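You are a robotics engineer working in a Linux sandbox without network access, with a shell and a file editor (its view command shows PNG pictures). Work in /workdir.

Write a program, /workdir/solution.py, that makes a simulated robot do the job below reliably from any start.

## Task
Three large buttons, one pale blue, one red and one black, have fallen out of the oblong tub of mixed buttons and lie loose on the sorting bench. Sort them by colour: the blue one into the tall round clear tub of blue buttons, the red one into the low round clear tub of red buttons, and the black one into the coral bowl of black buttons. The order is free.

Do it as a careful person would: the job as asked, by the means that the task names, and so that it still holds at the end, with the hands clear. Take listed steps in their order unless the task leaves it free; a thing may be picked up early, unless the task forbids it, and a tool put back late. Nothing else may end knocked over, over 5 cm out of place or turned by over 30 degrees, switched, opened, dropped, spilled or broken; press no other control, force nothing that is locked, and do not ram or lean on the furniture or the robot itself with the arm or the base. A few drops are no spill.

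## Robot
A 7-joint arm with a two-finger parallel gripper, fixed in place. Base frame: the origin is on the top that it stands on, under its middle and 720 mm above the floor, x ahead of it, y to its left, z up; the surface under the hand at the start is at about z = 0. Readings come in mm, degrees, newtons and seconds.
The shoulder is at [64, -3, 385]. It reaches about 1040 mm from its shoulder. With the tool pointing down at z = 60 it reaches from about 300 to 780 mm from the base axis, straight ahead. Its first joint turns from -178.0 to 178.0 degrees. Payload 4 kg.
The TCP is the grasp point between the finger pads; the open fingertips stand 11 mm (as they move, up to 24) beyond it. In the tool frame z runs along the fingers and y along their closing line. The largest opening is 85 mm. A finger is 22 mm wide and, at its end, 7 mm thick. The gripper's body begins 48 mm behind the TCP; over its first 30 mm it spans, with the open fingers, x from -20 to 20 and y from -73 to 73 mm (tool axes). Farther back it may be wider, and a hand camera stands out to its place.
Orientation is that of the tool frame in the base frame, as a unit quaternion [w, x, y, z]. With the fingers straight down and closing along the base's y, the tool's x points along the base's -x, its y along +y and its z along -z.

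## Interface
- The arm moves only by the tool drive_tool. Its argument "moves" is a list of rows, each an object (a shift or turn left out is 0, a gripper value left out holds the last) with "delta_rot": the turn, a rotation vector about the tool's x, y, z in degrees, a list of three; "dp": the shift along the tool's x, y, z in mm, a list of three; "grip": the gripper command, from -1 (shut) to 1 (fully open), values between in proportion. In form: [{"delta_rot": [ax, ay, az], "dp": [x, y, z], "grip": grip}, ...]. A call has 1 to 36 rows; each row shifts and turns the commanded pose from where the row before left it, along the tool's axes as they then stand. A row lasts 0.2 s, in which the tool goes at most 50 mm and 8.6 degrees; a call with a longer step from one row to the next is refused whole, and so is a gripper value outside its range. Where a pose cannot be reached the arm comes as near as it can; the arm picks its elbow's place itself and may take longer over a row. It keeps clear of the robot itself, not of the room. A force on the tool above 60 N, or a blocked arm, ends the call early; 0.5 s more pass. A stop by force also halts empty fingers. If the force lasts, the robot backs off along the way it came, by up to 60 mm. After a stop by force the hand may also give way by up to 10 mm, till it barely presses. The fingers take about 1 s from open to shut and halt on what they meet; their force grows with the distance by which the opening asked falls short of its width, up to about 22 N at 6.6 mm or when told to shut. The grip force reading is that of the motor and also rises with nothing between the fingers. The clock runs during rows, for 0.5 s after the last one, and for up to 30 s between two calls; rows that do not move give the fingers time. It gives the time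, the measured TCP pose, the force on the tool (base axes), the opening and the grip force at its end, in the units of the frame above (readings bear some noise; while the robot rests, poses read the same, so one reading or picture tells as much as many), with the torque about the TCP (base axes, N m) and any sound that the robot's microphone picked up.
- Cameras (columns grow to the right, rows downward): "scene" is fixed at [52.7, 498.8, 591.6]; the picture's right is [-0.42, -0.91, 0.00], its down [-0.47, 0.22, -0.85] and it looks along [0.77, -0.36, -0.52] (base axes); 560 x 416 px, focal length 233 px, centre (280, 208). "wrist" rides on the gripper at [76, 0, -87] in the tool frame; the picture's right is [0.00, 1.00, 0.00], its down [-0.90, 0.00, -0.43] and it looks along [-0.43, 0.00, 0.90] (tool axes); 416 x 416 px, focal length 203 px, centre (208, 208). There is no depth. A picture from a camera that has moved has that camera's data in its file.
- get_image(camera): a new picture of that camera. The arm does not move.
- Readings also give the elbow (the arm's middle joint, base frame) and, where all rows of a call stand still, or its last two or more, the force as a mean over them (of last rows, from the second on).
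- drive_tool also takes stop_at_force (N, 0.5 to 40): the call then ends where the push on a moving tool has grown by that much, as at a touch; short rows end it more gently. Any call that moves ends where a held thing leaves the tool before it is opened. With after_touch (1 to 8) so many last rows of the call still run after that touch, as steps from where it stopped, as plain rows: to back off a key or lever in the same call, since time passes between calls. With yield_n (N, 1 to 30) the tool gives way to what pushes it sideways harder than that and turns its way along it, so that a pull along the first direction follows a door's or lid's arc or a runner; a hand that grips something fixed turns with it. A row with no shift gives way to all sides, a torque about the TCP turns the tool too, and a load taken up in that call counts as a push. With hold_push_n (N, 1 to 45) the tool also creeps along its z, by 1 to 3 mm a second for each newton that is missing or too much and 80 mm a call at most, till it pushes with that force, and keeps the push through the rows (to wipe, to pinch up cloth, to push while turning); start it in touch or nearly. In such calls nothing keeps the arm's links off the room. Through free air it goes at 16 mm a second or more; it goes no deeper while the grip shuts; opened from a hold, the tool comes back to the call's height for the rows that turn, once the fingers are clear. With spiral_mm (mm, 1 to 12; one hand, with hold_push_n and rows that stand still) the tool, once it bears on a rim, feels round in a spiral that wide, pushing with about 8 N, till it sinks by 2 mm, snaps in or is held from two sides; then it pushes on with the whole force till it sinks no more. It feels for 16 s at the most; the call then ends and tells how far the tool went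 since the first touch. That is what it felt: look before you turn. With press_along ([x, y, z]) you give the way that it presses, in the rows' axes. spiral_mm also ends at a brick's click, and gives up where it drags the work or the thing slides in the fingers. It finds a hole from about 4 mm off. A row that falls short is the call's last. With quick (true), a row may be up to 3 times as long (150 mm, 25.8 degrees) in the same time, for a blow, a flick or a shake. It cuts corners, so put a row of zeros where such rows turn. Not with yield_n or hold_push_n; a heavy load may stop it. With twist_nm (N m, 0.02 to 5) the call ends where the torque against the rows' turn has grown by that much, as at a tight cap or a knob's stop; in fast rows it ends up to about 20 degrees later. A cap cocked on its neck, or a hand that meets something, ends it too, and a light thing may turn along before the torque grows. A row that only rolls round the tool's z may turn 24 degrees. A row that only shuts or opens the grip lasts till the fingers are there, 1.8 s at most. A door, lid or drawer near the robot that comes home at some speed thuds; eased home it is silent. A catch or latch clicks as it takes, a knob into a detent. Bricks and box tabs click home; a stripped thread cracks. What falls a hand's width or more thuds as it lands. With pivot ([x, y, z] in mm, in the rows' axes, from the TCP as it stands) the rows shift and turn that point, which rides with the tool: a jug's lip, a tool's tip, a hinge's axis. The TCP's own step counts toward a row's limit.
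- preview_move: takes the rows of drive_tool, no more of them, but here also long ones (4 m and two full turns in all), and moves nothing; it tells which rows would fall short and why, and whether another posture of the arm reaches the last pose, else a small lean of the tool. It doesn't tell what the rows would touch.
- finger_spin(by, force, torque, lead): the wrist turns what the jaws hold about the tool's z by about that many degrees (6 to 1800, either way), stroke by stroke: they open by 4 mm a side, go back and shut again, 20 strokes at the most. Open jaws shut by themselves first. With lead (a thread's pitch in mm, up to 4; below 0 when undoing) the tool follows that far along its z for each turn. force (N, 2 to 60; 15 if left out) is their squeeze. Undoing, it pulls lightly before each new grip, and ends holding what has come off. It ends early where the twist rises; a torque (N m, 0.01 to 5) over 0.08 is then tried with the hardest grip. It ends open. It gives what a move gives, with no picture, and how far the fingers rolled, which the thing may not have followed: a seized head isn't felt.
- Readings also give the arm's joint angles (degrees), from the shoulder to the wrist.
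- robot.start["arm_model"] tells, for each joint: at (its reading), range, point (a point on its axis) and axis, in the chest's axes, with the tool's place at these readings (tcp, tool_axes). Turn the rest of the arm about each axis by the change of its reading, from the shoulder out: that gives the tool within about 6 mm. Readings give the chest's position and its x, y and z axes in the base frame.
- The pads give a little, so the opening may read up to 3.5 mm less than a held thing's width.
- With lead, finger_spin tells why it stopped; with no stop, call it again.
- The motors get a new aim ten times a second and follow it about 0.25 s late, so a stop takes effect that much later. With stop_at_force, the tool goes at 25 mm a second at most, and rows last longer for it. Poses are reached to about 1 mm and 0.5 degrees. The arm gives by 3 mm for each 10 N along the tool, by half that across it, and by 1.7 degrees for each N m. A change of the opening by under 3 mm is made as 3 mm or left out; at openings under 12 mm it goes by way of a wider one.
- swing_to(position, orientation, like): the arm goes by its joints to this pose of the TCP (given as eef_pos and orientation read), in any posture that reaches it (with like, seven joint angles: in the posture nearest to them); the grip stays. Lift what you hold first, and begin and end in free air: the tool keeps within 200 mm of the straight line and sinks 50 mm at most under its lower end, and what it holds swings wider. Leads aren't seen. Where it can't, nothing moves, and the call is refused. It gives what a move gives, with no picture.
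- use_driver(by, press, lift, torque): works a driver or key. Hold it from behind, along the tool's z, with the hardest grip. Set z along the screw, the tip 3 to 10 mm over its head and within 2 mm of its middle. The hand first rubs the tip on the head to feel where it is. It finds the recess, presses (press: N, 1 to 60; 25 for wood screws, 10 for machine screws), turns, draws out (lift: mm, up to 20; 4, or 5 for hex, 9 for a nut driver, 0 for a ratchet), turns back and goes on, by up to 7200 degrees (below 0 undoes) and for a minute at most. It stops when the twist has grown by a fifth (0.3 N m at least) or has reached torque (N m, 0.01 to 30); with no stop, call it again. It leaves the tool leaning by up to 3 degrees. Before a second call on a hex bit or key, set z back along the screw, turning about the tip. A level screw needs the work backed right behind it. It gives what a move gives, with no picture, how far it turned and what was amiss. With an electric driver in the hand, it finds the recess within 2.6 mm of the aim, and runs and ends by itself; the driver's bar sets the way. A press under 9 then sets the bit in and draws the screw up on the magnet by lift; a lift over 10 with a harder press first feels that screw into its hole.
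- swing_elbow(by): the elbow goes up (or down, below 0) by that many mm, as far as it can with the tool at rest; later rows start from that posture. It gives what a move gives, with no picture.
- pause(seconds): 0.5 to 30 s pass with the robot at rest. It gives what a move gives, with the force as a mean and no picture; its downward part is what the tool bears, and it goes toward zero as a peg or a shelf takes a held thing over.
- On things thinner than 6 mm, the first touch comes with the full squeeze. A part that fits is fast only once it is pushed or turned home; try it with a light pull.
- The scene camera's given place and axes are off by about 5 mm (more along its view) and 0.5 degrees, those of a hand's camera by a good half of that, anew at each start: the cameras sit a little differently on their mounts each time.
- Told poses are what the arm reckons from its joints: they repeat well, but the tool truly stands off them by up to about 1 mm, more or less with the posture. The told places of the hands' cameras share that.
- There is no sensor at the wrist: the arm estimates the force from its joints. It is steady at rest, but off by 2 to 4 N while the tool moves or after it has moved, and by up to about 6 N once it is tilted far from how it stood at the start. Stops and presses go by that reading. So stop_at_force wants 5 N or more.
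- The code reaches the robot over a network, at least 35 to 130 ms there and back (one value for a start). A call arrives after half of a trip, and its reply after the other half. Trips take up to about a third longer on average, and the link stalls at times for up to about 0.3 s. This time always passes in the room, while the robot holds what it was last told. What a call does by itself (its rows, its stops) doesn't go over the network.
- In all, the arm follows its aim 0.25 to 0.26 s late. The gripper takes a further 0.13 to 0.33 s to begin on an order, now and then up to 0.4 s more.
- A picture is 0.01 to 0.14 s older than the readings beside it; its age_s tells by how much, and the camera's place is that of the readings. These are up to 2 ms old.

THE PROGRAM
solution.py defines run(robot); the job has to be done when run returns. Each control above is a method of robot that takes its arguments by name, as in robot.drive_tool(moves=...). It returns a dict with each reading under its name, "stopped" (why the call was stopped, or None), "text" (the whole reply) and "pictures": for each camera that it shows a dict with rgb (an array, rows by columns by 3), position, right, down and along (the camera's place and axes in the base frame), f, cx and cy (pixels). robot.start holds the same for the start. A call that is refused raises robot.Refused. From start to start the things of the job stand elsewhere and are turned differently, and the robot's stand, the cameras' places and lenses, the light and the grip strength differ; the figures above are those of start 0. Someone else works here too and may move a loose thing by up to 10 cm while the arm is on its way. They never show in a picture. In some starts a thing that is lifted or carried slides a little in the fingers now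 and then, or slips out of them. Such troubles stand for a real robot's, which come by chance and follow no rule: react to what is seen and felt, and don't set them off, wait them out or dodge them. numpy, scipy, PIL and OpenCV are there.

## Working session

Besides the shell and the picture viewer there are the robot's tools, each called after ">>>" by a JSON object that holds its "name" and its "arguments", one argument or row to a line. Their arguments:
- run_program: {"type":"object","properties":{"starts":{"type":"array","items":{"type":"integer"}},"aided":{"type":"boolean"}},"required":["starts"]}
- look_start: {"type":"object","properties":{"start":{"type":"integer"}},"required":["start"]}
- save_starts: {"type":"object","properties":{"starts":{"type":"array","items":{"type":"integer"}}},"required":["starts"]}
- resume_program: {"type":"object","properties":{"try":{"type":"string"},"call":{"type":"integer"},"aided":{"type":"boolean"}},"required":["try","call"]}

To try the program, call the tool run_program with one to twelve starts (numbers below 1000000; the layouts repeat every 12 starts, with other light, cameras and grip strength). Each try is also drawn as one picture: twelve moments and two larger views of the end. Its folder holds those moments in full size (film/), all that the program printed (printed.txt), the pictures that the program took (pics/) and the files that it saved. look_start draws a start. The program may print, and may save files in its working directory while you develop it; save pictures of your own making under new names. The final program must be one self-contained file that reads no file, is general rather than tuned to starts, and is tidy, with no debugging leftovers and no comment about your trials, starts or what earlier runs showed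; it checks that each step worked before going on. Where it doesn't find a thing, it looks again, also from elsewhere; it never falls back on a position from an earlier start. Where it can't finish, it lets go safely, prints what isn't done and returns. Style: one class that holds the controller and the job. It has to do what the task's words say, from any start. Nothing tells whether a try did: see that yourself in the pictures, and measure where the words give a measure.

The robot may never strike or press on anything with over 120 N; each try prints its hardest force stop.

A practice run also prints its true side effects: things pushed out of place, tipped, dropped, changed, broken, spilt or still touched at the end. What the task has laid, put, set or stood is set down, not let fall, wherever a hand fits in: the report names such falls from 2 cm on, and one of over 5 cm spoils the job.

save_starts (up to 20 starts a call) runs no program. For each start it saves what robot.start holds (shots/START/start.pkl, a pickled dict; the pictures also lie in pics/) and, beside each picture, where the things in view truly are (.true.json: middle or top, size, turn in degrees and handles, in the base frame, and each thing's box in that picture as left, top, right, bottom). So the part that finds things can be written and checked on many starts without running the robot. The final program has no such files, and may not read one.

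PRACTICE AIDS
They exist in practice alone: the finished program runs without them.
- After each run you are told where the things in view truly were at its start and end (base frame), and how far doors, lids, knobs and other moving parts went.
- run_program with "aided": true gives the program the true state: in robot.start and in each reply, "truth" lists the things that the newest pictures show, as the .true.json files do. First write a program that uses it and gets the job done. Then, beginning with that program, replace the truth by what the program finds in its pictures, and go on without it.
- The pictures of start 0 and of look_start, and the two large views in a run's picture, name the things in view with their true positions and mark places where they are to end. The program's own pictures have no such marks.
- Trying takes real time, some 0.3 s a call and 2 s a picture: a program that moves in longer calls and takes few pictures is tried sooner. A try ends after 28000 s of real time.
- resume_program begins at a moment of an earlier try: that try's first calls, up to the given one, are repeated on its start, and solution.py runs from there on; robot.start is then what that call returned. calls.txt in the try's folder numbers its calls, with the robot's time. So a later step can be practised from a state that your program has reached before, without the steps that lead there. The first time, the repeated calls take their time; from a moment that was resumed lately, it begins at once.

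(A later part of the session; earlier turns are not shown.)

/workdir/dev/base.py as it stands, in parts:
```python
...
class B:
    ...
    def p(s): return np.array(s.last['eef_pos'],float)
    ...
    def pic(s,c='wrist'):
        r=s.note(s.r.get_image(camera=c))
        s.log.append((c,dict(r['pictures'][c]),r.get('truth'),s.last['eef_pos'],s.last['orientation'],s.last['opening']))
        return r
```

View /workdir/dev/s.png

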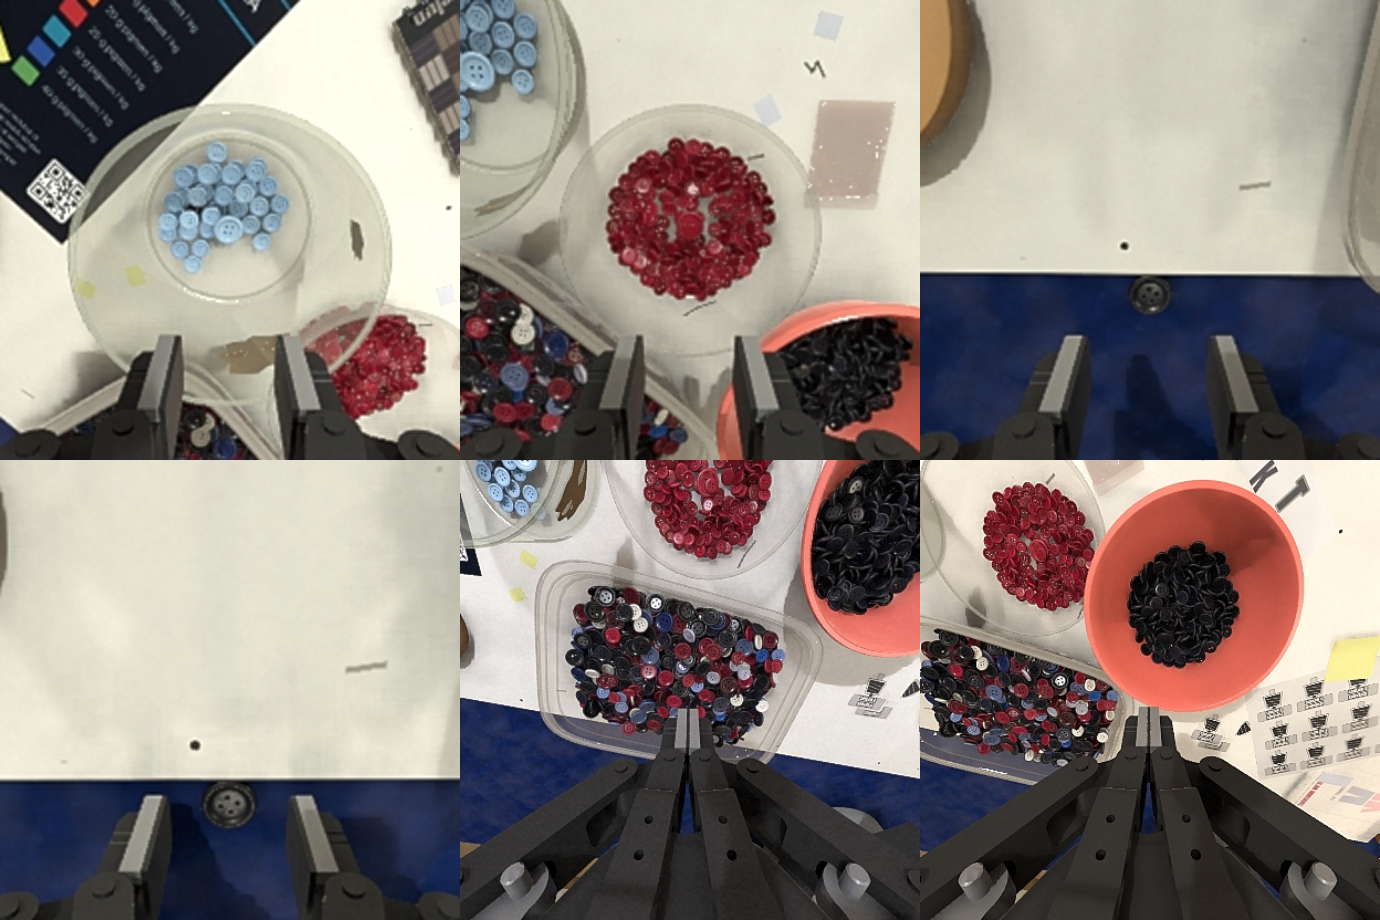

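```bash
cd /workdir; cat > dev/ortho.py <<'E'
import pickle,cv2,numpy as np,sys
def ortho(p,z,x0,x1,y0,y1,res,maxrow=235):
    xs=np.arange(x1,x0,-res); ys=np.arange(y1,y0,-res)
    P=np.stack(np.broadcast_arrays(xs[:,None],ys[None,:],z),-1)-p['position']
    d=P@p['along']; u=p['cx']+p['f']*(P@p['right'])/d-.5; v=p['cy']+p['f']*(P@p['down'])/d-.5
    im=cv2.remap(p['rgb'],u.astype('f4'),v.astype('f4'),cv2.INTER_CUBIC)
    ok=(d>0)&(u>0)&(u<415)&(v>0)&((v<maxrow)|((abs(u-208)<65)&(v<335)))
    return im,ok,np.hypot(u-208,v-150)
if __name__=='__main__':
    outs=[]
    for s in sys.argv[1:]:
        L=pickle.load(open(f'runs/004_start{s}/log.pkl','rb'))
        best=None
        for e in L:
            if e[6]!='survey': continue
            im,ok,q=ortho(e[1],3.,50,950,-550,600,1.25); q[~ok]=1e9
            if best is None: best=im*ok[...,None]; bq=q
            else: m=q<bq; best[m]=im[m]; bq[m]=q[m]
        best=np.ascontiguousarray(best)
        for x in range(100,950,100): cv2.putText(best,str(x),(0,int((950-x)/1.25)+4),0,.4,(255,255,0))
        for y in range(-500,600,100): cv2.putText(best,'|'+str(y),(int((600-y)/1.25)-2,712),0,.4,(255,255,0))
        outs.append(best)
    cv2.imwrite('dev/s.png',np.hstack(outs)[:,:,::-1])
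E
python3 dev/ortho.py 12 6
```

```text
(no output)
```

View /workdir/dev/s.png

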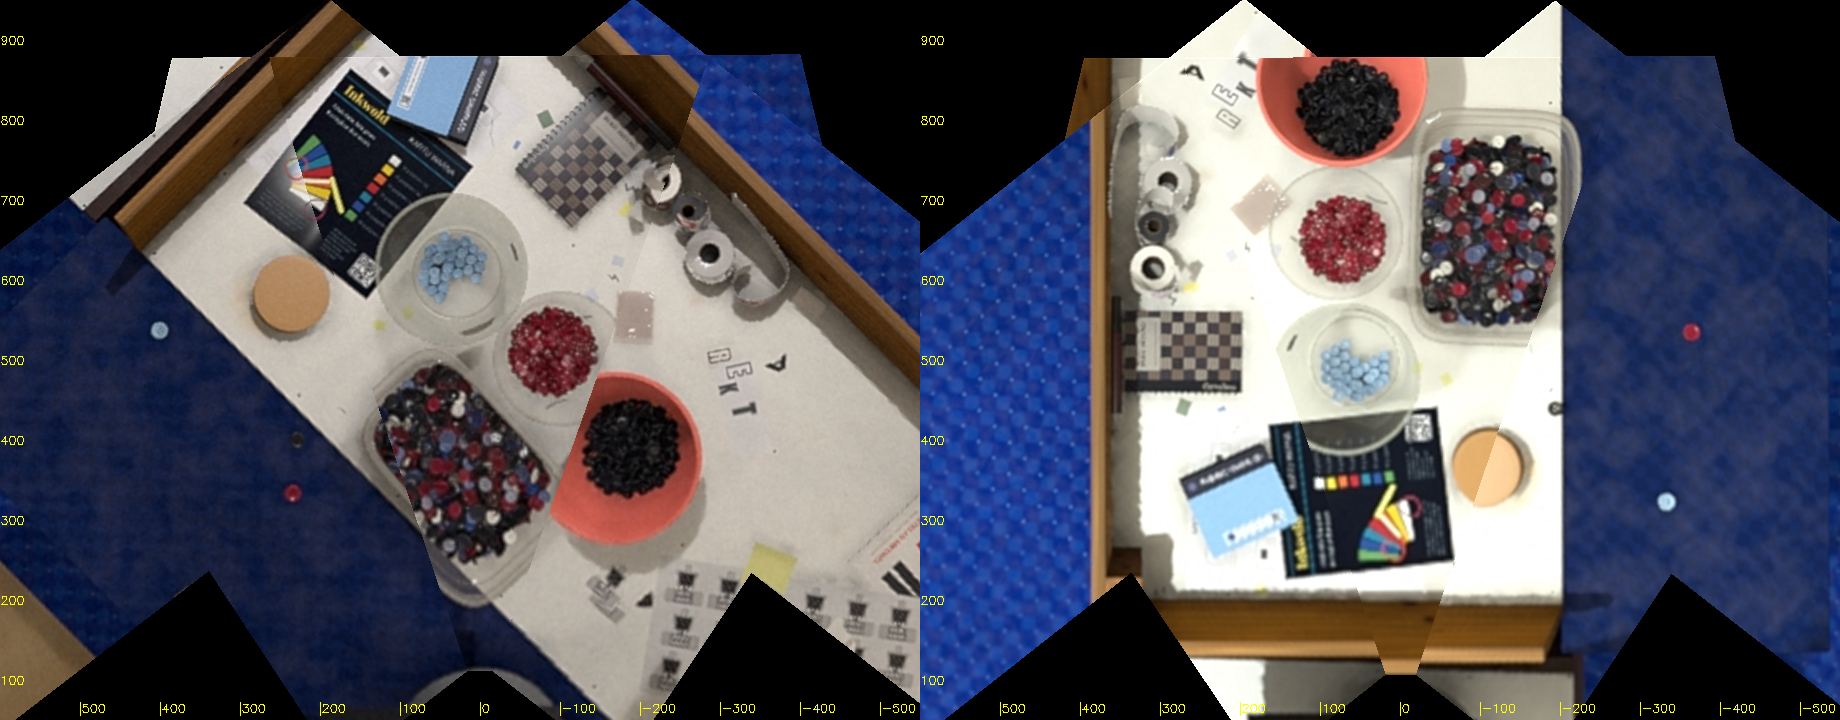

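>>> {"name": "save_starts", "arguments": {
  "starts": [20,21,22,23,24,25,26,27,28,29,30,31,32,33,34,35,36,37,38,39]
}}

```text
shots/20: start.pkl, pics/000_scene.true.json, pics/000_wrist.true.json
shots/21: start.pkl, pics/000_scene.true.json, pics/000_wrist.true.json
shots/22: start.pkl, pics/000_scene.true.json, pics/000_wrist.true.json
shots/23: start.pkl, pics/000_scene.true.json, pics/000_wrist.true.json
shots/24: start.pkl, pics/000_scene.true.json, pics/000_wrist.true.json
shots/25: start.pkl, pics/000_scene.true.json, pics/000_wrist.true.json
shots/26: start.pkl, pics/000_scene.true.json, pics/000_wrist.true.json
shots/27: start.pkl, pics/000_scene.true.json, pics/000_wrist.true.json
shots/28: start.pkl, pics/000_scene.true.json, pics/000_wrist.true.json
shots/29: start.pkl, pics/000_scene.true.json, pics/000_wrist.true.json
shots/30: start.pkl, pics/000_scene.true.json, pics/000_wrist.true.json
shots/31: start.pkl, pics/000_scene.true.json, pics/000_wrist.true.json
shots/32: start.pkl, pics/000_scene.true.json, pics/000_wrist.true.json
shots/33: start.pkl, pics/000_scene.true.json, pics/000_wrist.true.json
shots/34: start.pkl, pics/000_scene.true.json, pics/000_wrist.true.json
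shots/35: start.pkl, pics/000_scene.true.json, pics/000_wrist.true.json
shots/36: start.pkl, pics/000_scene.true.json, pics/000_wrist.true.json
shots/37: start.pkl, pics/000_scene.true.json, pics/000_wrist.true.json
shots/38: start.pkl, pics/000_scene.true.json, pics/000_wrist.true.json
shots/39: start.pkl, pics/000_scene.true.json, pics/000_wrist.true.json
```

>>> {"name": "save_starts", "arguments": {
  "starts": [40,41,42,43,44,45,46,47,48,49,50,51,52,53,54,55,56,57,58,59]
}}

```text
shots/40: start.pkl, pics/000_scene.true.json, pics/000_wrist.true.json
shots/41: start.pkl, pics/000_scene.true.json, pics/000_wrist.true.json
shots/42: start.pkl, pics/000_scene.true.json, pics/000_wrist.true.json
shots/43: start.pkl, pics/000_scene.true.json, pics/000_wrist.true.json
shots/44: start.pkl, pics/000_scene.true.json, pics/000_wrist.true.json
shots/45: start.pkl, pics/000_scene.true.json, pics/000_wrist.true.json
shots/46: start.pkl, pics/000_scene.true.json, pics/000_wrist.true.json
shots/47: start.pkl, pics/000_scene.true.json, pics/000_wrist.true.json
shots/48: start.pkl, pics/000_scene.true.json, pics/000_wrist.true.json
shots/49: start.pkl, pics/000_scene.true.json, pics/000_wrist.true.json
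shots/50: start.pkl, pics/000_scene.true.json, pics/000_wrist.true.json
shots/51: start.pkl, pics/000_scene.true.json, pics/000_wrist.true.json
shots/52: start.pkl, pics/000_scene.true.json, pics/000_wrist.true.json
shots/53: start.pkl, pics/000_scene.true.json, pics/000_wrist.true.json
shots/54: start.pkl, pics/000_scene.true.json, pics/000_wrist.true.json
shots/55: start.pkl, pics/000_scene.true.json, pics/000_wrist.true.json
shots/56: start.pkl, pics/000_scene.true.json, pics/000_wrist.true.json
shots/57: start.pkl, pics/000_scene.true.json, pics/000_wrist.true.json
shots/58: start.pkl, pics/000_scene.true.json, pics/000_wrist.true.json
shots/59: start.pkl, pics/000_scene.true.json, pics/000_wrist.true.json
```

```bash
cd /workdir; cat > dev/data.py <<'E'
import pickle,json,glob,os,numpy as np
KEYS=['extra large blue button','extra large red button','extra large black button','tall clear tub','low clear tub','coral bowl','oblong clear tub']
def layouts():
    LT={i:{} for i in range(12)}
    for s in sorted(map(int,os.listdir('/workdir/shots'))):
        for c in ('scene','wrist'):
            for t in json.load(open(f'/workdir/shots/{s}/pics/000_{c}.true.json'))['things']:
                if t['name'] in KEYS: LT[s%12].setdefault(t['name'],t)
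    return LT
def shots():
    LT=layouts(); out=[]
    for s in sorted(map(int,os.listdir('/workdir/shots'))):
        d=pickle.load(open(f'/workdir/shots/{s}/start.pkl','rb'))
        out.append(dict(start=s,tag='start',pic=d['pictures']['wrist'],T=LT[s%12],opening=85,pos=d['eef_pos']))
    return out
def logs(pat='/workdir/runs/004_start*/log.pkl'):
    LT=layouts(); out=[]
    for f in sorted(glob.glob(pat)):
        s=int(f.split('start')[1].split('/')[0])
        for e in pickle.load(open(f,'rb')):
            if e[0]=='wrist': out.append(dict(start=s,tag=e[6],pic=e[1],T={**LT[s%12],**e[7]},opening=e[5],pos=e[3]))
    return out
def project(p,P):
    P=np.asarray(P,float)-p['position']; d=P@p['along']
    return p['cx']+p['f']*(P@p['right'])/d, p['cy']+p['f']*(P@p['down'])/d
E
cat > dev/patches.py <<'E'
import sys; sys.path.insert(0,'dev')
from data import *; from ortho import ortho; import cv2
rows=[]
for n in KEYS[:3]:
    ims=[]
    for e in shots():
        if n not in e['T']: continue
        c=e['T'][n]['centre']; u,v=project(e['pic'],c)
        if 10<u<406 and 10<v<235: ims.append(ortho(e['pic'],c[2]+2,c[0]-25,c[0]+25,c[1]-25,c[1]+25,.625)[0])
    ims=ims[:22]; ims+= [np.zeros_like(ims[0])]*(22-len(ims)); rows.append(np.hstack(ims))
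    ims=[]
    for e in logs():
        if e['tag'] in('close '+n,'mid '+n):
            c=e['T'][n]['centre']; ims.append(ortho(e['pic'],c[2]+2,c[0]-25,c[0]+25,c[1]-25,c[1]+25,.625)[0])
    ims=ims[:22]; ims+= [np.zeros_like(ims[0])]*(22-len(ims)); rows.append(np.hstack(ims))
cv2.imwrite('dev/s.png',np.vstack(rows)[:,:,::-1])
print({k:[n for n in KEYS if n not in v] for k,v in layouts().items()})
E
python3 dev/patches.py
```

```text
{0: [], 1: [], 2: [], 3: [], 4: [], 5: [], 6: [], 7: [], 8: [], 9: [], 10: [], 11: []}
```

View /workdir/dev/s.png

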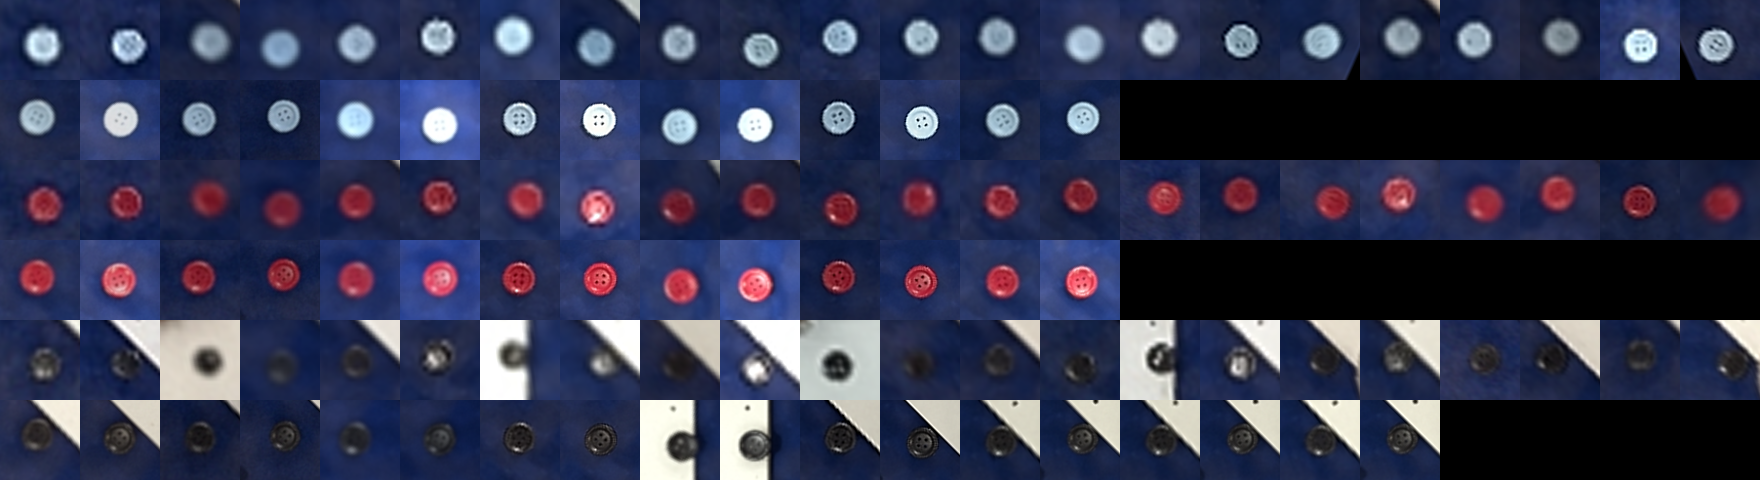

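```bash
cd /workdir; cat > dev/stats.py <<'E'
import sys; sys.path.insert(0,'dev')
from data import *; from ortho import ortho; import cv2
np.set_printoptions(precision=2,suppress=True,linewidth=200)
def gains(rgb):
    p=rgb[:220].reshape(-1,3).astype(float); lo,hi=p.min(1),p.max(1)
    m=(lo>110)&(hi<248)&(lo>0.72*hi)
    if m.sum()<500: return None
    w=np.median(p[m]/p[m].mean(1,keepdims=True),0); return 1/w
def feat(c):
    c=np.asarray(c,float); m=c.mean(-1)+12
    return np.stack([(c[...,2]-c[...,1])/m,(c[...,0]-c[...,1])/m,np.log(m)],-1)
E=shots()+[e for e in logs() if e['tag']=='survey' or e['tag'][:4] in('over','abov','mid ','clos')]
G=[];S={}
for e in E:
    g=gains(e['pic']['rgb'])
    if g is None: continue
    G.append(g); T=e['T']
    def add(k,c,z,r0,r1):
        u,v=project(e['pic'],[c[0],c[1],z])
        if not(30<u<386 and 30<v<205): return
        im=ortho(e['pic'],z,c[0]-r1,c[0]+r1,c[1]-r1,c[1]+r1,1.)[0]*g
        yy,xx=np.mgrid[:im.shape[0],:im.shape[1]]; r=np.hypot(yy-r1,xx-r1)
        S.setdefault(k,[]).append(np.median(feat(im[(r>=r0)&(r<r1)]),0))
    for n in KEYS[:3]:
        c=T[n]['centre']
        if c[2]<8 and not e['tag'][:4] in('over','abov'): add(n,c,c[2]+2,0,5)
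    c=T[KEYS[1]]['centre']
    if c[2]<4: add('mat',c,0,18,30)
    c=np.array(T['tall clear tub']['centre']); a=np.radians(T['tall clear tub']['yaw']+135); o=np.array([[np.cos(a),-np.sin(a)],[np.sin(a),np.cos(a)]])@[12,15]
    add('bluepile',c[:2]+o,c[2]-40,0,18)
    c=T['low clear tub']['centre']; add('redpile',c,c[2]-10,0,35)
    c=T['coral bowl']['centre']; add('blackpile',c,c[2]-12,0,25); add('coral',c,c[2]+40,72,84)
    c=T['oblong clear tub']['centre']; add('mixed',c,c[2]+8,0,50)
print('gains',np.percentile(G,[0,50,100],0))
for k,v in S.items():
    v=np.array(v); print(k,len(v),*[f'{n}{np.percentile(v[:,i],[0,5,50,95,100])}' for i,n in enumerate(['b-g','r-g','logL'])])
E
python3 dev/stats.py
```

```text
gains [[0.88 0.97 0.98]
 [0.96 0.99 1.06]
 [1.03 1.01 1.16]]
extra large red button 53 b-g[0.12 0.13 0.21 0.24 0.26] r-g[0.53 0.74 1.1  1.21 1.26] logL[4.15 4.22 4.46 4.74 5.  ]
extra large black button 70 b-g[-0.04  0.    0.09  0.18  0.23] r-g[-0.04 -0.03  0.01  0.05  0.06] logL[3.54 3.68 3.97 4.53 4.92]
mat 53 b-g[0.57 0.61 0.67 0.74 0.76] r-g[-0.24 -0.21 -0.18 -0.15 -0.12] logL[3.78 3.9  4.12 4.36 4.45]
mixed 48 b-g[0.1  0.1  0.12 0.13 0.14] r-g[0.14 0.15 0.19 0.24 0.26] logL[3.94 3.98 4.17 4.37 4.41]
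blackpile 45 b-g[0.03 0.06 0.08 0.12 0.14] r-g[-0.02 -0.01  0.02  0.06  0.08] logL[3.19 3.29 3.53 3.72 3.85]
coral 31 b-g[-0.1  -0.09 -0.07 -0.06 -0.03] r-g[0.52 0.72 0.76 0.79 0.79] logL[4.54 4.55 4.77 4.92 4.96]
extra large blue button 38 b-g[0.13 0.14 0.18 0.2  0.21] r-g[-0.19 -0.18 -0.16 -0.14 -0.14] logL[5.   5.03 5.19 5.44 5.47]
redpile 63 b-g[0.07 0.09 0.12 0.17 0.17] r-g[0.68 0.74 0.97 1.11 1.15] logL[4.   4.1  4.32 4.48 4.57]
bluepile 48 b-g[0.05 0.07 0.19 0.21 0.21] r-g[-0.18 -0.18 -0.16 -0.08 -0.06] logL[4.81 4.85 5.   5.15 5.21]
```

```bash
cd /workdir; cat > dev/vis.py <<'E'
import cv2, numpy as np
from scipy import ndimage
BUTTON_RADIUS=10.0
CONTRAST=np.array([0.25,0.2,0.4],np.float32)
HOMES={'blue':dict(rim=75.0,height=98.0,foot=50.),'red':dict(rim=74.5,height=53.0,foot=55.),'black':dict(rim=89.0,height=79.0,foot=45.)}
def spokes(n):
    a=np.arange(n)*2*np.pi/n
    return np.stack([np.cos(a),np.sin(a)],-1)
class V:
    def __init__(s): s.gains=np.ones(3); s.level=0.
    def balance(self,pictures):
        px=np.concatenate([p['rgb'][:215].reshape(-1,3) for p in pictures]).astype(float)
        lo,hi=px.min(1),px.max(1)
        white=px[(lo>110)&(hi<248)&(lo>0.72*hi)]
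        if len(white)>500: self.gains=1/np.median(white/white.mean(1,keepdims=True),0)
    def sample(self,pic,xy,z):
        """Colour features at the points xy of the level plane z, and which of them the picture shows."""
        xy=np.asarray(xy,float)
        rel=np.concatenate([xy,np.full(xy.shape[:-1]+(1,),z)],-1)-pic['position']
        depth=np.maximum(rel@pic['along'],1.0)
        u=(rel@pic['right'])/depth; v=(rel@pic['down'])/depth
        col=pic['cx']+pic['f']*u-0.5; row=pic['cy']+pic['f']*v-0.5
        h,w=pic['rgb'].shape[:2]
        hand=(v>0.27)|((v>0.05)&(np.abs(u)<pic.get('wide',0.3)))
        seen=(col>=0)&(col<=w-1)&(row>=0)&(row<=h-1)&~hand
        shape=(-1,col.shape[-1])
        rgb=cv2.remap(pic['rgb'].astype(np.float32),col.reshape(shape).astype(np.float32),row.reshape(shape).astype(np.float32),cv2.INTER_LINEAR,borderMode=cv2.BORDER_REPLICATE).reshape(col.shape+(3,))*self.gains
        mean=rgb.mean(-1)+12
        f=np.stack([(rgb[...,2]-rgb[...,1])/mean,(rgb[...,0]-rgb[...,1])/mean,np.log(mean)],-1)
        return f.astype(np.float32),seen
    def top_view(self,pic,z,step):
        height=pic['position'][2]-z
        ticks=np.arange(-1.35*height,1.35*height,step)
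        xy=np.stack(np.meshgrid(pic['position'][0]+ticks,pic['position'][1]+ticks,indexing='ij'),-1)
        f,seen=self.sample(pic,xy,z)
        box=ndimage.find_objects(seen.astype(int))[0]
        return xy[box],f[box],seen[box]
    def find_buttons(self,pic,z,step=1.5):
        xy,f,seen=self.top_view(pic,z,step)
        g=cv2.GaussianBlur(f/CONTRAST,(0,0),1.2/step)
        core=cv2.GaussianBlur(g,(0,0),3.5/step)
        def ring(r,d): return np.roll(g,tuple(-np.round(r*d/step).astype(int)),(0,1))
        edge=[];rough=[];inner=[]
        for d in spokes(12):
            a,b,c=ring(6,d),ring(14,d),ring(21,d)
            edge.append(np.minimum(np.linalg.norm(core-b,axis=-1),1.2))
            inner.append(np.linalg.norm(a-core,axis=-1)/(np.linalg.norm(core-b,axis=-1)+0.3))
            rough.append(np.minimum(np.linalg.norm(b-c,axis=-1),1.2))
        score=np.mean(edge,0)-0.6*np.mean(np.minimum(inner,1),0)-0.5*np.mean(rough,0)
        score[~ndimage.minimum_filter(seen,int(28/step),mode='constant')]=0
        peaks=np.argwhere((score==ndimage.maximum_filter(score,int(20/step)))&(score>0.25))
        out=[]
        for i,j in peaks:
            b=self.fit_disc(pic,xy[i,j],z)
            if b: b['coarse']=float(score[i,j]); out.append(b)
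        return out
    def fit_disc(self,pic,centre,z):
        dirs=spokes(32); radii=np.arange(0,22.1,0.5)
        for _ in range(3):
            f,_s=self.sample(pic,centre+dirs[:,None]*radii[:,None],z)
            face=f[:,(radii>=2)&(radii<=7)].reshape(-1,3)
            inside=np.median(face,0)
            g=f/CONTRAST
            change=g[:,(radii>=13)&(radii<=15)].mean(1)-inside/CONTRAST
            size=np.linalg.norm(change,axis=1)
            profile=np.einsum('arc,ac->ar',g,change)
            slope=ndimage.gaussian_filter1d(profile,2.0,axis=1,order=1)
            slope[:,(radii<5.5)|(radii>15)]=-np.inf
            r=radii[slope.argmax(1)]
            A=np.column_stack([dirs,np.ones(32)]); w=np.ones(32)
            fit=np.array([0,0,np.median(r)])
            for _ in range(6):
                w=1/(1+((r-A@fit)/1.0)**2)
                fit=np.linalg.lstsq(A*w[:,None],r*w,rcond=None)[0]
            centre=centre+fit[:2]
        roundness=np.mean(np.exp(-((r-A@fit)/1.2)**2)*np.minimum(size/0.7,1))
        clutter=np.median(np.minimum(np.linalg.norm(g[:,28]-g[:,42],axis=1),1))
        return dict(xy=centre,r=fit[2],round=roundness,clutter=clutter,inside=inside,dark=np.percentile(face[:,2],20),out=np.median(f[:,28],0))
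E
cat > dev/tb.py <<'E'
import sys,time; sys.path.insert(0,'dev')
from data import *; from vis import *
np.set_printoptions(precision=2,suppress=True,linewidth=200)
E=shots()+[e for e in logs() if e['tag']=='survey' or e['tag'][:4] in('over','abov','mid ','afte')]
G={}
for e in E: G.setdefault(e['start'],[]).append(e['pic'])
res=[];t0=time.time()
for e in E:
    v=V(); v.balance(G[e['start']]); p=dict(e['pic']); p['wide']=0.3 if e['opening']<50 else 0.7
    z=e['T']['low clear tub']['centre'][2]-27
    bs=v.find_buttons(p,z)
    for b in bs: b['true']=None
    for n in KEYS[:3]:
        c=np.array(e['T'][n]['centre'])
        if c[2]>z+4 or not v.sample(p,c[:2]+18*spokes(8),z)[1].all(): continue
        d=[np.linalg.norm(b['xy']-c[:2]) for b in bs]
        if d and min(d)<13: bs[int(np.argmin(d))]['true']=n.split()[2]
        else: print('miss',e['start'],e['tag'],n,c)
    for b in bs: b.update(start=e['start'],tag=e['tag'],H=p['position'][2],T=e['T'],z=z,idx=E.index(e) if False else id(e))
    res.append((e,bs))
print(len(E),(time.time()-t0)/len(E))
pickle.dump(res,open('dev/res.pkl','wb'))
B=[b for e,bs in res for b in bs]
for far in (1,0):
  for k in('blue','red','black',None):
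    S=[b for b in B if b['true']==k and (b['H']>340)==far]
    print(far,k,len(S),*[f"{q}{np.percentile([b[q] for b in S],[0,5,50,95,100])}" for q in('coarse','r','round','clutter','dark')])
E
python3 dev/tb.py
```

```text
miss 6 above tall clear tub extra large black button [ 445. -193.   -2.]
167 0.8255806668789801
1 blue 44 coarse[0.73 0.84 0.95 1.02 1.03] r[10.38 10.54 11.52 12.45 12.92] round[0.75 0.84 0.92 0.96 0.97] clutter[0.3  0.32 0.44 0.6  0.99] dark[4.95 4.99 5.15 5.37 5.42]
1 red 52 coarse[0.62 0.65 0.75 0.85 0.95] r[ 9.48 11.02 11.7  12.33 12.99] round[0.61 0.68 0.89 0.97 0.98] clutter[0.25 0.4  0.75 1.   1.  ] dark[4.1  4.17 4.39 4.86 5.02]
1 black 54 coarse[0.81 0.84 0.93 1.05 1.14] r[ 6.27  7.75  9.93 10.76 11.09] round[0.46 0.55 0.75 0.91 0.97] clutter[0.02 0.04 0.32 0.46 0.55] dark[3.35 3.58 3.85 4.34 4.62]
1 None 34626 coarse[0.25 0.28 0.53 0.75 1.13] r[ 5.5   5.56  8.83 11.37 14.85] round[0.06 0.26 0.48 0.73 1.  ] clutter[0.01 0.11 0.36 1.   1.  ] dark[2.54 3.52 4.14 5.11 5.59]
0 blue 7 coarse[0.99 0.99 1.02 1.04 1.05] r[10.25 10.31 10.75 11.39 11.5 ] round[0.96 0.96 0.98 1.   1.  ] clutter[0.29 0.29 0.31 0.33 0.33] dark[4.96 4.99 5.14 5.39 5.42]
0 red 8 coarse[0.74 0.75 0.87 0.97 0.99] r[10.83 10.87 11.32 12.09 12.2 ] round[0.75 0.79 0.91 0.95 0.95] clutter[0.23 0.25 0.42 0.87 1.  ] dark[4.23 4.25 4.59 4.71 4.72]
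0 black 28 coarse[0.81 0.83 0.94 1.03 1.04] r[ 9.18  9.31  9.92 10.32 10.65] round[0.68 0.7  0.79 0.96 0.97] clutter[0.12 0.14 0.29 0.54 0.58] dark[3.51 3.58 3.87 4.42 4.54]
0 None 11445 coarse[0.25 0.28 0.56 0.8  1.08] r[ 5.5   5.57  8.32 11.65 14.84] round[0.01 0.23 0.45 0.72 0.96] clutter[0.01 0.06 0.3  1.   1.  ] dark[2.53 3.29 4.21 5.23 5.59]
```

```bash
cd /workdir; python3 - <<'E'
s=open('dev/vis.py').read()
a=s.index("        edge=[];rough"); b=s.index("        score[~")
s=s[:a]+'''        score=np.zeros(seen.shape,np.float32)
        for d in spokes(12):
            face,near,far=ring(5.5,d),ring(15,d),ring(21,d)
            contrast=np.linalg.norm(core-near,axis=-1)
            uneven=np.linalg.norm(face-core,axis=-1)+np.linalg.norm(near-far,axis=-1)
            score+=np.clip(contrast-0.3,0,1)*np.clip(1-uneven/(contrast+0.1),0,1)/12
'''+s[b:]
s=s.replace("(score>0.25)","(score>0.2)")
s=s.replace("clutter=np.median(np.minimum(np.linalg.norm(g[:,28]-g[:,42],axis=1),1))","clutter=np.median(np.linalg.norm(g[:,31]-g[:,42],axis=1)/(size+0.1))")
s=s.replace("        return dict(xy=centre,","""        blue,red,light=inside; dark=np.percentile(face[:,2],20)
        colour='red' if red>0.35 and blue>0.02 else 'black' if dark<4.7 and abs(red)<0.12 and -0.1<blue<0.33 else 'blue' if dark>4.7 and red<0.02 and -0.05<blue<0.35 and (red<-0.07 or np.median(f[:,28,2])<light-0.3) else None
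        return dict(colour=colour,xy=centre,""")
open('dev/vis.py','w').write(s)
E
cat > dev/fp.py <<'E'
import sys; sys.path.insert(0,'dev')
from data import *; from ortho import ortho; import cv2
res=pickle.load(open('dev/res.pkl','rb'))
def incont(b):
    T=b['T']; p=b['xy']
    for n,r in(('tall clear tub',76),('low clear tub',76),('coral bowl',90)):
        if np.linalg.norm(p-T[n]['centre'][:2])<r: return True
    t=T['oblong clear tub']; a=np.radians(t['yaw']); d=p-t['centre'][:2]
    return abs(d@[np.cos(a),np.sin(a)])<130 and abs(d@[-np.sin(a),np.cos(a)])<93
def q(b): return b['coarse']*b['round']*np.exp(-(max(abs(b['r']-10.6)-1.0,0)/1.5)**2)
rows=[]
for k in('blue','red','black'):
  for far in(1,0):
    TP=sorted([(q(b),b,e) for e,bs in res for b in bs if b['true']==k and (b['H']>340)==far],key=lambda t:t[0])
    print(k,far,'misclass',[(b['start'],b['colour'],b['inside'],b['dark']) for _,b,e in TP if b['colour']!=k])
    FP=sorted([(q(b),b,e) for e,bs in res for b in bs if b['true'] is None and b['colour']==k and (b['H']>340)==far and 130<np.hypot(b['xy'][0]-60,b['xy'][1])<790 and not incont(b)],key=lambda t:-t[0])
    print('  nFP',len(FP))
    ims=[]
    for i,(s,b,e) in enumerate(TP[:4]+FP[:14]):
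        c=b['xy']; im=ortho(e['pic'],b['z'],c[0]-30,c[0]+30,c[1]-30,c[1]+30,.6)[0][:100,:100].copy()
        cv2.putText(im,f"{s:.2f} {b['round']:.2f}",(0,10),0,.38,(0,255,0) if i<4 else (255,255,0)); cv2.putText(im,f"{b['r']:.1f} {b['clutter']:.2f}",(0,97),0,.38,(0,255,255)); ims.append(im)
    ims+=[np.zeros((100,100,3),np.uint8)]*(18-len(ims)); rows.append(np.hstack(ims))
cv2.imwrite('dev/s.png',np.vstack(rows)[:,:,::-1])
E
python3 dev/tb.py; python3 dev/fp.py
```

```text
miss 6 above tall clear tub extra large black button [ 445. -193.   -2.]
167 0.7646795946680857
1 blue 44 coarse[0.76 0.83 0.88 0.91 0.92] r[10.41 10.55 11.51 12.5  12.95] round[0.78 0.84 0.92 0.96 0.97] clutter[0.05 0.06 0.08 0.12 0.18] dark[4.95 4.99 5.15 5.37 5.42]
1 red 52 coarse[0.61 0.69 0.85 0.89 0.92] r[10.99 11.07 11.71 12.28 12.97] round[0.58 0.67 0.89 0.96 0.98] clutter[0.02 0.04 0.06 0.18 0.27] dark[4.09 4.15 4.39 4.86 5.02]
1 black 54 coarse[0.64 0.66 0.74 0.84 0.93] r[ 6.27  7.55  9.96 10.82 11.25] round[0.42 0.49 0.75 0.91 0.97] clutter[0.01 0.01 0.1  0.15 0.15] dark[3.35 3.59 3.85 4.34 4.74]
1 None 31251 coarse[0.2  0.21 0.32 0.55 0.93] r[ 5.5   5.76  9.41 11.89 14.94] round[0.   0.19 0.44 0.7  0.98] clutter[0.01 0.11 0.33 0.63 2.53] dark[2.59 3.52 4.24 5.36 5.59]
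0 blue 7 coarse[0.89 0.89 0.9  0.92 0.92] r[10.25 10.31 10.77 11.41 11.5 ] round[0.96 0.96 0.98 1.   1.  ] clutter[0.06 0.06 0.06 0.07 0.07] dark[4.96 4.99 5.14 5.39 5.42]
0 red 8 coarse[0.85 0.86 0.89 0.92 0.93] r[10.88 10.9  11.32 12.11 12.23] round[0.75 0.78 0.91 0.96 0.97] clutter[0.02 0.02 0.04 0.06 0.06] dark[4.24 4.26 4.59 4.71 4.71]
0 black 28 coarse[0.55 0.66 0.78 0.85 0.86] r[ 9.18  9.35  9.93 10.71 11.12] round[0.55 0.66 0.79 0.96 0.96] clutter[0.03 0.03 0.08 0.14 0.16] dark[3.51 3.58 3.87 4.42 4.54]
0 None 11517 coarse[0.2  0.22 0.34 0.6  0.93] r[ 5.5   5.78  9.34 12.18 14.82] round[0.01 0.18 0.39 0.69 0.96] clutter[0.01 0.06 0.3  0.8  2.27] dark[2.57 3.32 4.38 5.39 5.59]
blue 1 misclass []
  nFP 430
blue 0 misclass []
  nFP 183
red 1 misclass []
  nFP 73
red 0 misclass []
  nFP 50
black 1 misclass [(39, 'blue', array([ 0.09100622, -0.0339337 ,  5.0600424 ], dtype=float32), np.float32(4.7443614))]
  nFP 1987
black 0 misclass []
  nFP 1213
```

View /workdir/dev/s.png

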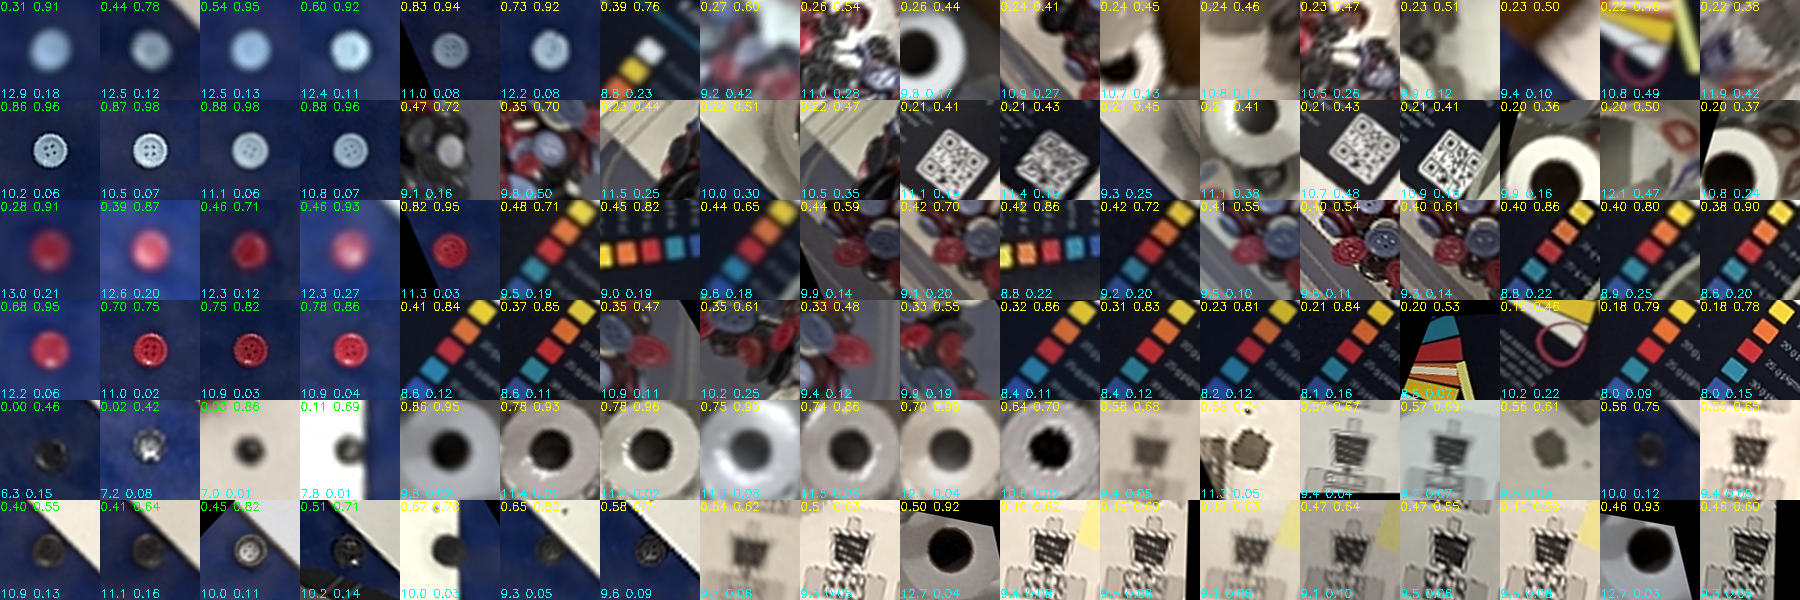

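```bash
cd /workdir; cat > dev/vis.py <<'E'
import cv2, numpy as np
from scipy import ndimage
BUTTON_RADIUS=10.0
CONTRAST=np.array([0.25,0.2,0.4],np.float32)
HOMES={'blue':dict(rim=75.0,height=98.0,foot=50.),'red':dict(rim=74.5,height=53.0,foot=55.),'black':dict(rim=89.0,height=79.0,foot=45.)}
def spokes(n):
    a=np.arange(n)*2*np.pi/n
    return np.stack([np.cos(a),np.sin(a)],-1)
class V:
    def __init__(s): s.gains=np.ones(3); s.level=0.
    def balance(self,pictures):
        px=np.concatenate([p['rgb'][:215].reshape(-1,3) for p in pictures]).astype(float)
        lo,hi=px.min(1),px.max(1)
        white=px[(lo>110)&(hi<248)&(lo>0.72*hi)]
        if len(white)>500: self.gains=1/np.median(white/white.mean(1,keepdims=True),0)
    def sample(self,pic,xy,z):
        xy=np.asarray(xy,float)
        rel=np.concatenate([xy,np.full(xy.shape[:-1]+(1,),z)],-1)-pic['position']
        depth=np.maximum(rel@pic['along'],1.0)
        u=(rel@pic['right'])/depth; v=(rel@pic['down'])/depth
        col=pic['cx']+pic['f']*u-0.5; row=pic['cy']+pic['f']*v-0.5
        h,w=pic['rgb'].shape[:2]
        hand=(v>0.27)|((v>0.05)&(np.abs(u)<pic.get('wide',0.3)))
        seen=(col>=0)&(col<=w-1)&(row>=0)&(row<=h-1)&~hand
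        shape=(-1,col.shape[-1])
        rgb=cv2.remap(pic['rgb'].astype(np.float32),col.reshape(shape).astype(np.float32),row.reshape(shape).astype(np.float32),cv2.INTER_LINEAR,borderMode=cv2.BORDER_REPLICATE).reshape(col.shape+(3,))*self.gains
        mean=rgb.mean(-1)+12
        f=np.stack([(rgb[...,2]-rgb[...,1])/mean,(rgb[...,0]-rgb[...,1])/mean,np.log(mean)],-1)
        return f.astype(np.float32),seen
    def top_view(self,pic,z,step):
        height=pic['position'][2]-z
        ticks=np.arange(-1.35*height,1.35*height,step)
        xy=np.stack(np.meshgrid(pic['position'][0]+ticks,pic['position'][1]+ticks,indexing='ij'),-1)
        f,seen=self.sample(pic,xy,z)
        box=ndimage.find_objects(seen.astype(int))[0]
        return xy[box],f[box],seen[box]
    def find_buttons(self,pic,z,step=1.5):
        xy,f,seen=self.top_view(pic,z,step)
        g=cv2.GaussianBlur(f/CONTRAST,(0,0),1.2/step)
        core=cv2.GaussianBlur(g,(0,0),3.5/step)
        def ring(r,d): return np.roll(g,tuple(-np.round(r*d/step).astype(int)),(0,1))
        score=np.zeros(seen.shape,np.float32)
        for d in spokes(12):
            face,near,far=ring(5.5,d),ring(15,d),ring(21,d)
            contrast=np.linalg.norm(core-near,axis=-1)
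            uneven=np.linalg.norm(face-core,axis=-1)+np.linalg.norm(near-far,axis=-1)
            score+=np.clip(contrast-0.3,0,1)*np.clip(1-uneven/(contrast+0.1),0,1)/12
        score[~ndimage.minimum_filter(seen,int(28/step),mode='constant')]=0
        peaks=np.argwhere((score==ndimage.maximum_filter(score,int(20/step)))&(score>0.42))
        out=[]
        for i,j in peaks:
            b=self.fit_disc(pic,xy[i,j],z)
            if b: b['coarse']=float(score[i,j]); out.append(b)
        return out
    def fit_disc(self,pic,centre,z):
        dirs=spokes(32); radii=np.arange(0,45.1,0.5)
        band=lambda a,b:(radii>=a)&(radii<=b)
        basis=np.column_stack([dirs,np.ones(32)])
        for _ in range(3):
            f,_s=self.sample(pic,centre+dirs[:,None]*radii[:,None],z)
            light=np.exp(f[...,2:])
            plain=np.concatenate([f[...,:2]*light,0.3*light],-1)
            change=plain[:,band(13,14)].mean(1)-np.median(plain[:,band(2,8)],(0,1))
            change=np.median([np.roll(change,k,0) for k in range(-2,3)],0)
            profile=np.einsum('arc,ac->ar',plain,change)
            slope=ndimage.gaussian_filter1d(profile,2.0,axis=1,order=1)
            edge=radii[np.where(band(6,14),slope,-np.inf).argmax(1)]
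            fit=np.array([0,0,np.median(edge)])
            for _ in range(6):
                w=1/(1+(edge-basis@fit)**2)
                fit=np.linalg.lstsq(basis*w[:,None],edge*w,rcond=None)[0]
            centre=centre+fit[:2]
        face=f[:,band(2,8)].reshape(-1,3); inside=np.median(face,0)
        g=f/CONTRAST
        size=np.linalg.norm(g[:,band(13,16)].mean(1)-inside/CONTRAST,axis=1)
        roundness=np.mean(np.exp(-((edge-basis@fit)/1.0)**2))
        ground=np.median(g[:,band(14,20)],(0,1))
        clutter=np.mean(np.linalg.norm(g[:,band(15,45)]-ground,axis=-1)>0.9)
        busy=np.mean(np.linalg.norm(np.diff(g[:,30::6],axis=1),axis=-1)>0.6)
        blue,red,light=inside; dark=np.percentile(face[:,2],20)
        colour='red' if red>0.35 and blue>0.02 else 'black' if dark<4.7 and abs(red)<0.12 and -0.1<blue<0.33 else 'blue' if dark>4.8 and red<0.02 and -0.05<blue<0.35 and (red<-0.07 or np.median(f[:,28,2])<light-0.3) else None
        return dict(colour=colour,xy=centre,r=fit[2],round=roundness,clutter=busy,inside=inside,dark=dark,out=np.median(f[:,28],0))
E
sed -i 's/c\[:2\]+18\*spokes/c[:2]+6*spokes/' dev/tb.py
sed -i "s/^def q(b).*/def q(b): return b['coarse']*np.sqrt(b['round'])*np.exp(-(max(abs(b['r']-10.2)-.7,0)\/1.5)**2)*(1-b['clutter'])**2/" dev/fp.py
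python3 dev/tb.py; python3 dev/fp.py
```

```text
miss 5 start extra large black button [515. 290.   2.]
miss 15 start extra large red button [377. 294.   2.]
miss 56 start extra large red button [390. 274.   2.]
miss 5 after tall clear tub extra large black button [515. 290.   2.]
miss 9 mid extra large blue button extra large black button [502. 305.   2.]
167 0.46258753645205924
1 blue 46 coarse[0.76 0.83 0.88 0.91 0.92] r[ 9.95 10.07 10.44 11.02 11.21] round[0.81 0.84 0.92 0.96 0.99] clutter[0.   0.   0.   0.05 0.12] dark[4.85 4.98 5.15 5.38 5.42]
1 red 54 coarse[0.52 0.67 0.85 0.89 0.92] r[ 9.85  9.89 10.26 11.04 11.1 ] round[0.79 0.85 0.94 0.97 0.99] clutter[0.   0.   0.02 0.1  0.17] dark[4.1  4.16 4.39 4.88 5.02]
1 black 57 coarse[0.52 0.65 0.74 0.83 0.93] r[ 8.37  9.02  9.69 11.43 11.95] round[0.4  0.44 0.77 0.91 0.94] clutter[0.03 0.04 0.06 0.1  0.11] dark[3.36 3.6  3.85 4.45 4.62]
1 None 6631 coarse[0.42 0.43 0.49 0.66 0.93] r[ 6.    6.23  8.93 11.79 14.  ] round[0.17 0.33 0.51 0.82 1.  ] clutter[0.   0.02 0.22 0.61 0.75] dark[2.63 3.42 4.27 5.21 5.59]
0 blue 7 coarse[0.89 0.89 0.9  0.92 0.92] r[10.   10.   10.05 10.65 10.72] round[0.97 0.97 1.   1.   1.  ] clutter[0.   0.   0.   0.01 0.01] dark[4.98 5.01 5.17 5.39 5.42]
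0 red 8 coarse[0.85 0.86 0.89 0.92 0.93] r[10.02 10.04 10.31 10.95 11.  ] round[0.94 0.94 0.98 1.   1.  ] clutter[0.   0.   0.   0.01 0.01] dark[4.24 4.27 4.6  4.71 4.72]
0 black 33 coarse[0.51 0.61 0.78 0.85 0.86] r[ 8.42  9.45 10.03 11.66 12.07] round[0.4  0.41 0.8  0.94 0.97] clutter[0.03 0.04 0.05 0.11 0.17] dark[3.52 3.62 3.88 4.48 4.74]
0 None 3237 coarse[0.42 0.43 0.49 0.7  0.93] r[ 6.    6.17  8.74 11.88 13.91] round[0.18 0.33 0.52 0.76 0.98] clutter[0.   0.03 0.28 0.63 0.79] dark[2.57 3.41 4.27 5.21 5.59]
blue 1 misclass []
  nFP 204
blue 0 misclass []
  nFP 116
red 1 misclass []
  nFP 60
red 0 misclass []
  nFP 41
black 1 misclass []
  nFP 884
black 0 misclass [(12, None, array([-0.02733874,  0.02369032,  4.789356  ], dtype=float32), np.float32(4.736926))]
  nFP 720
```

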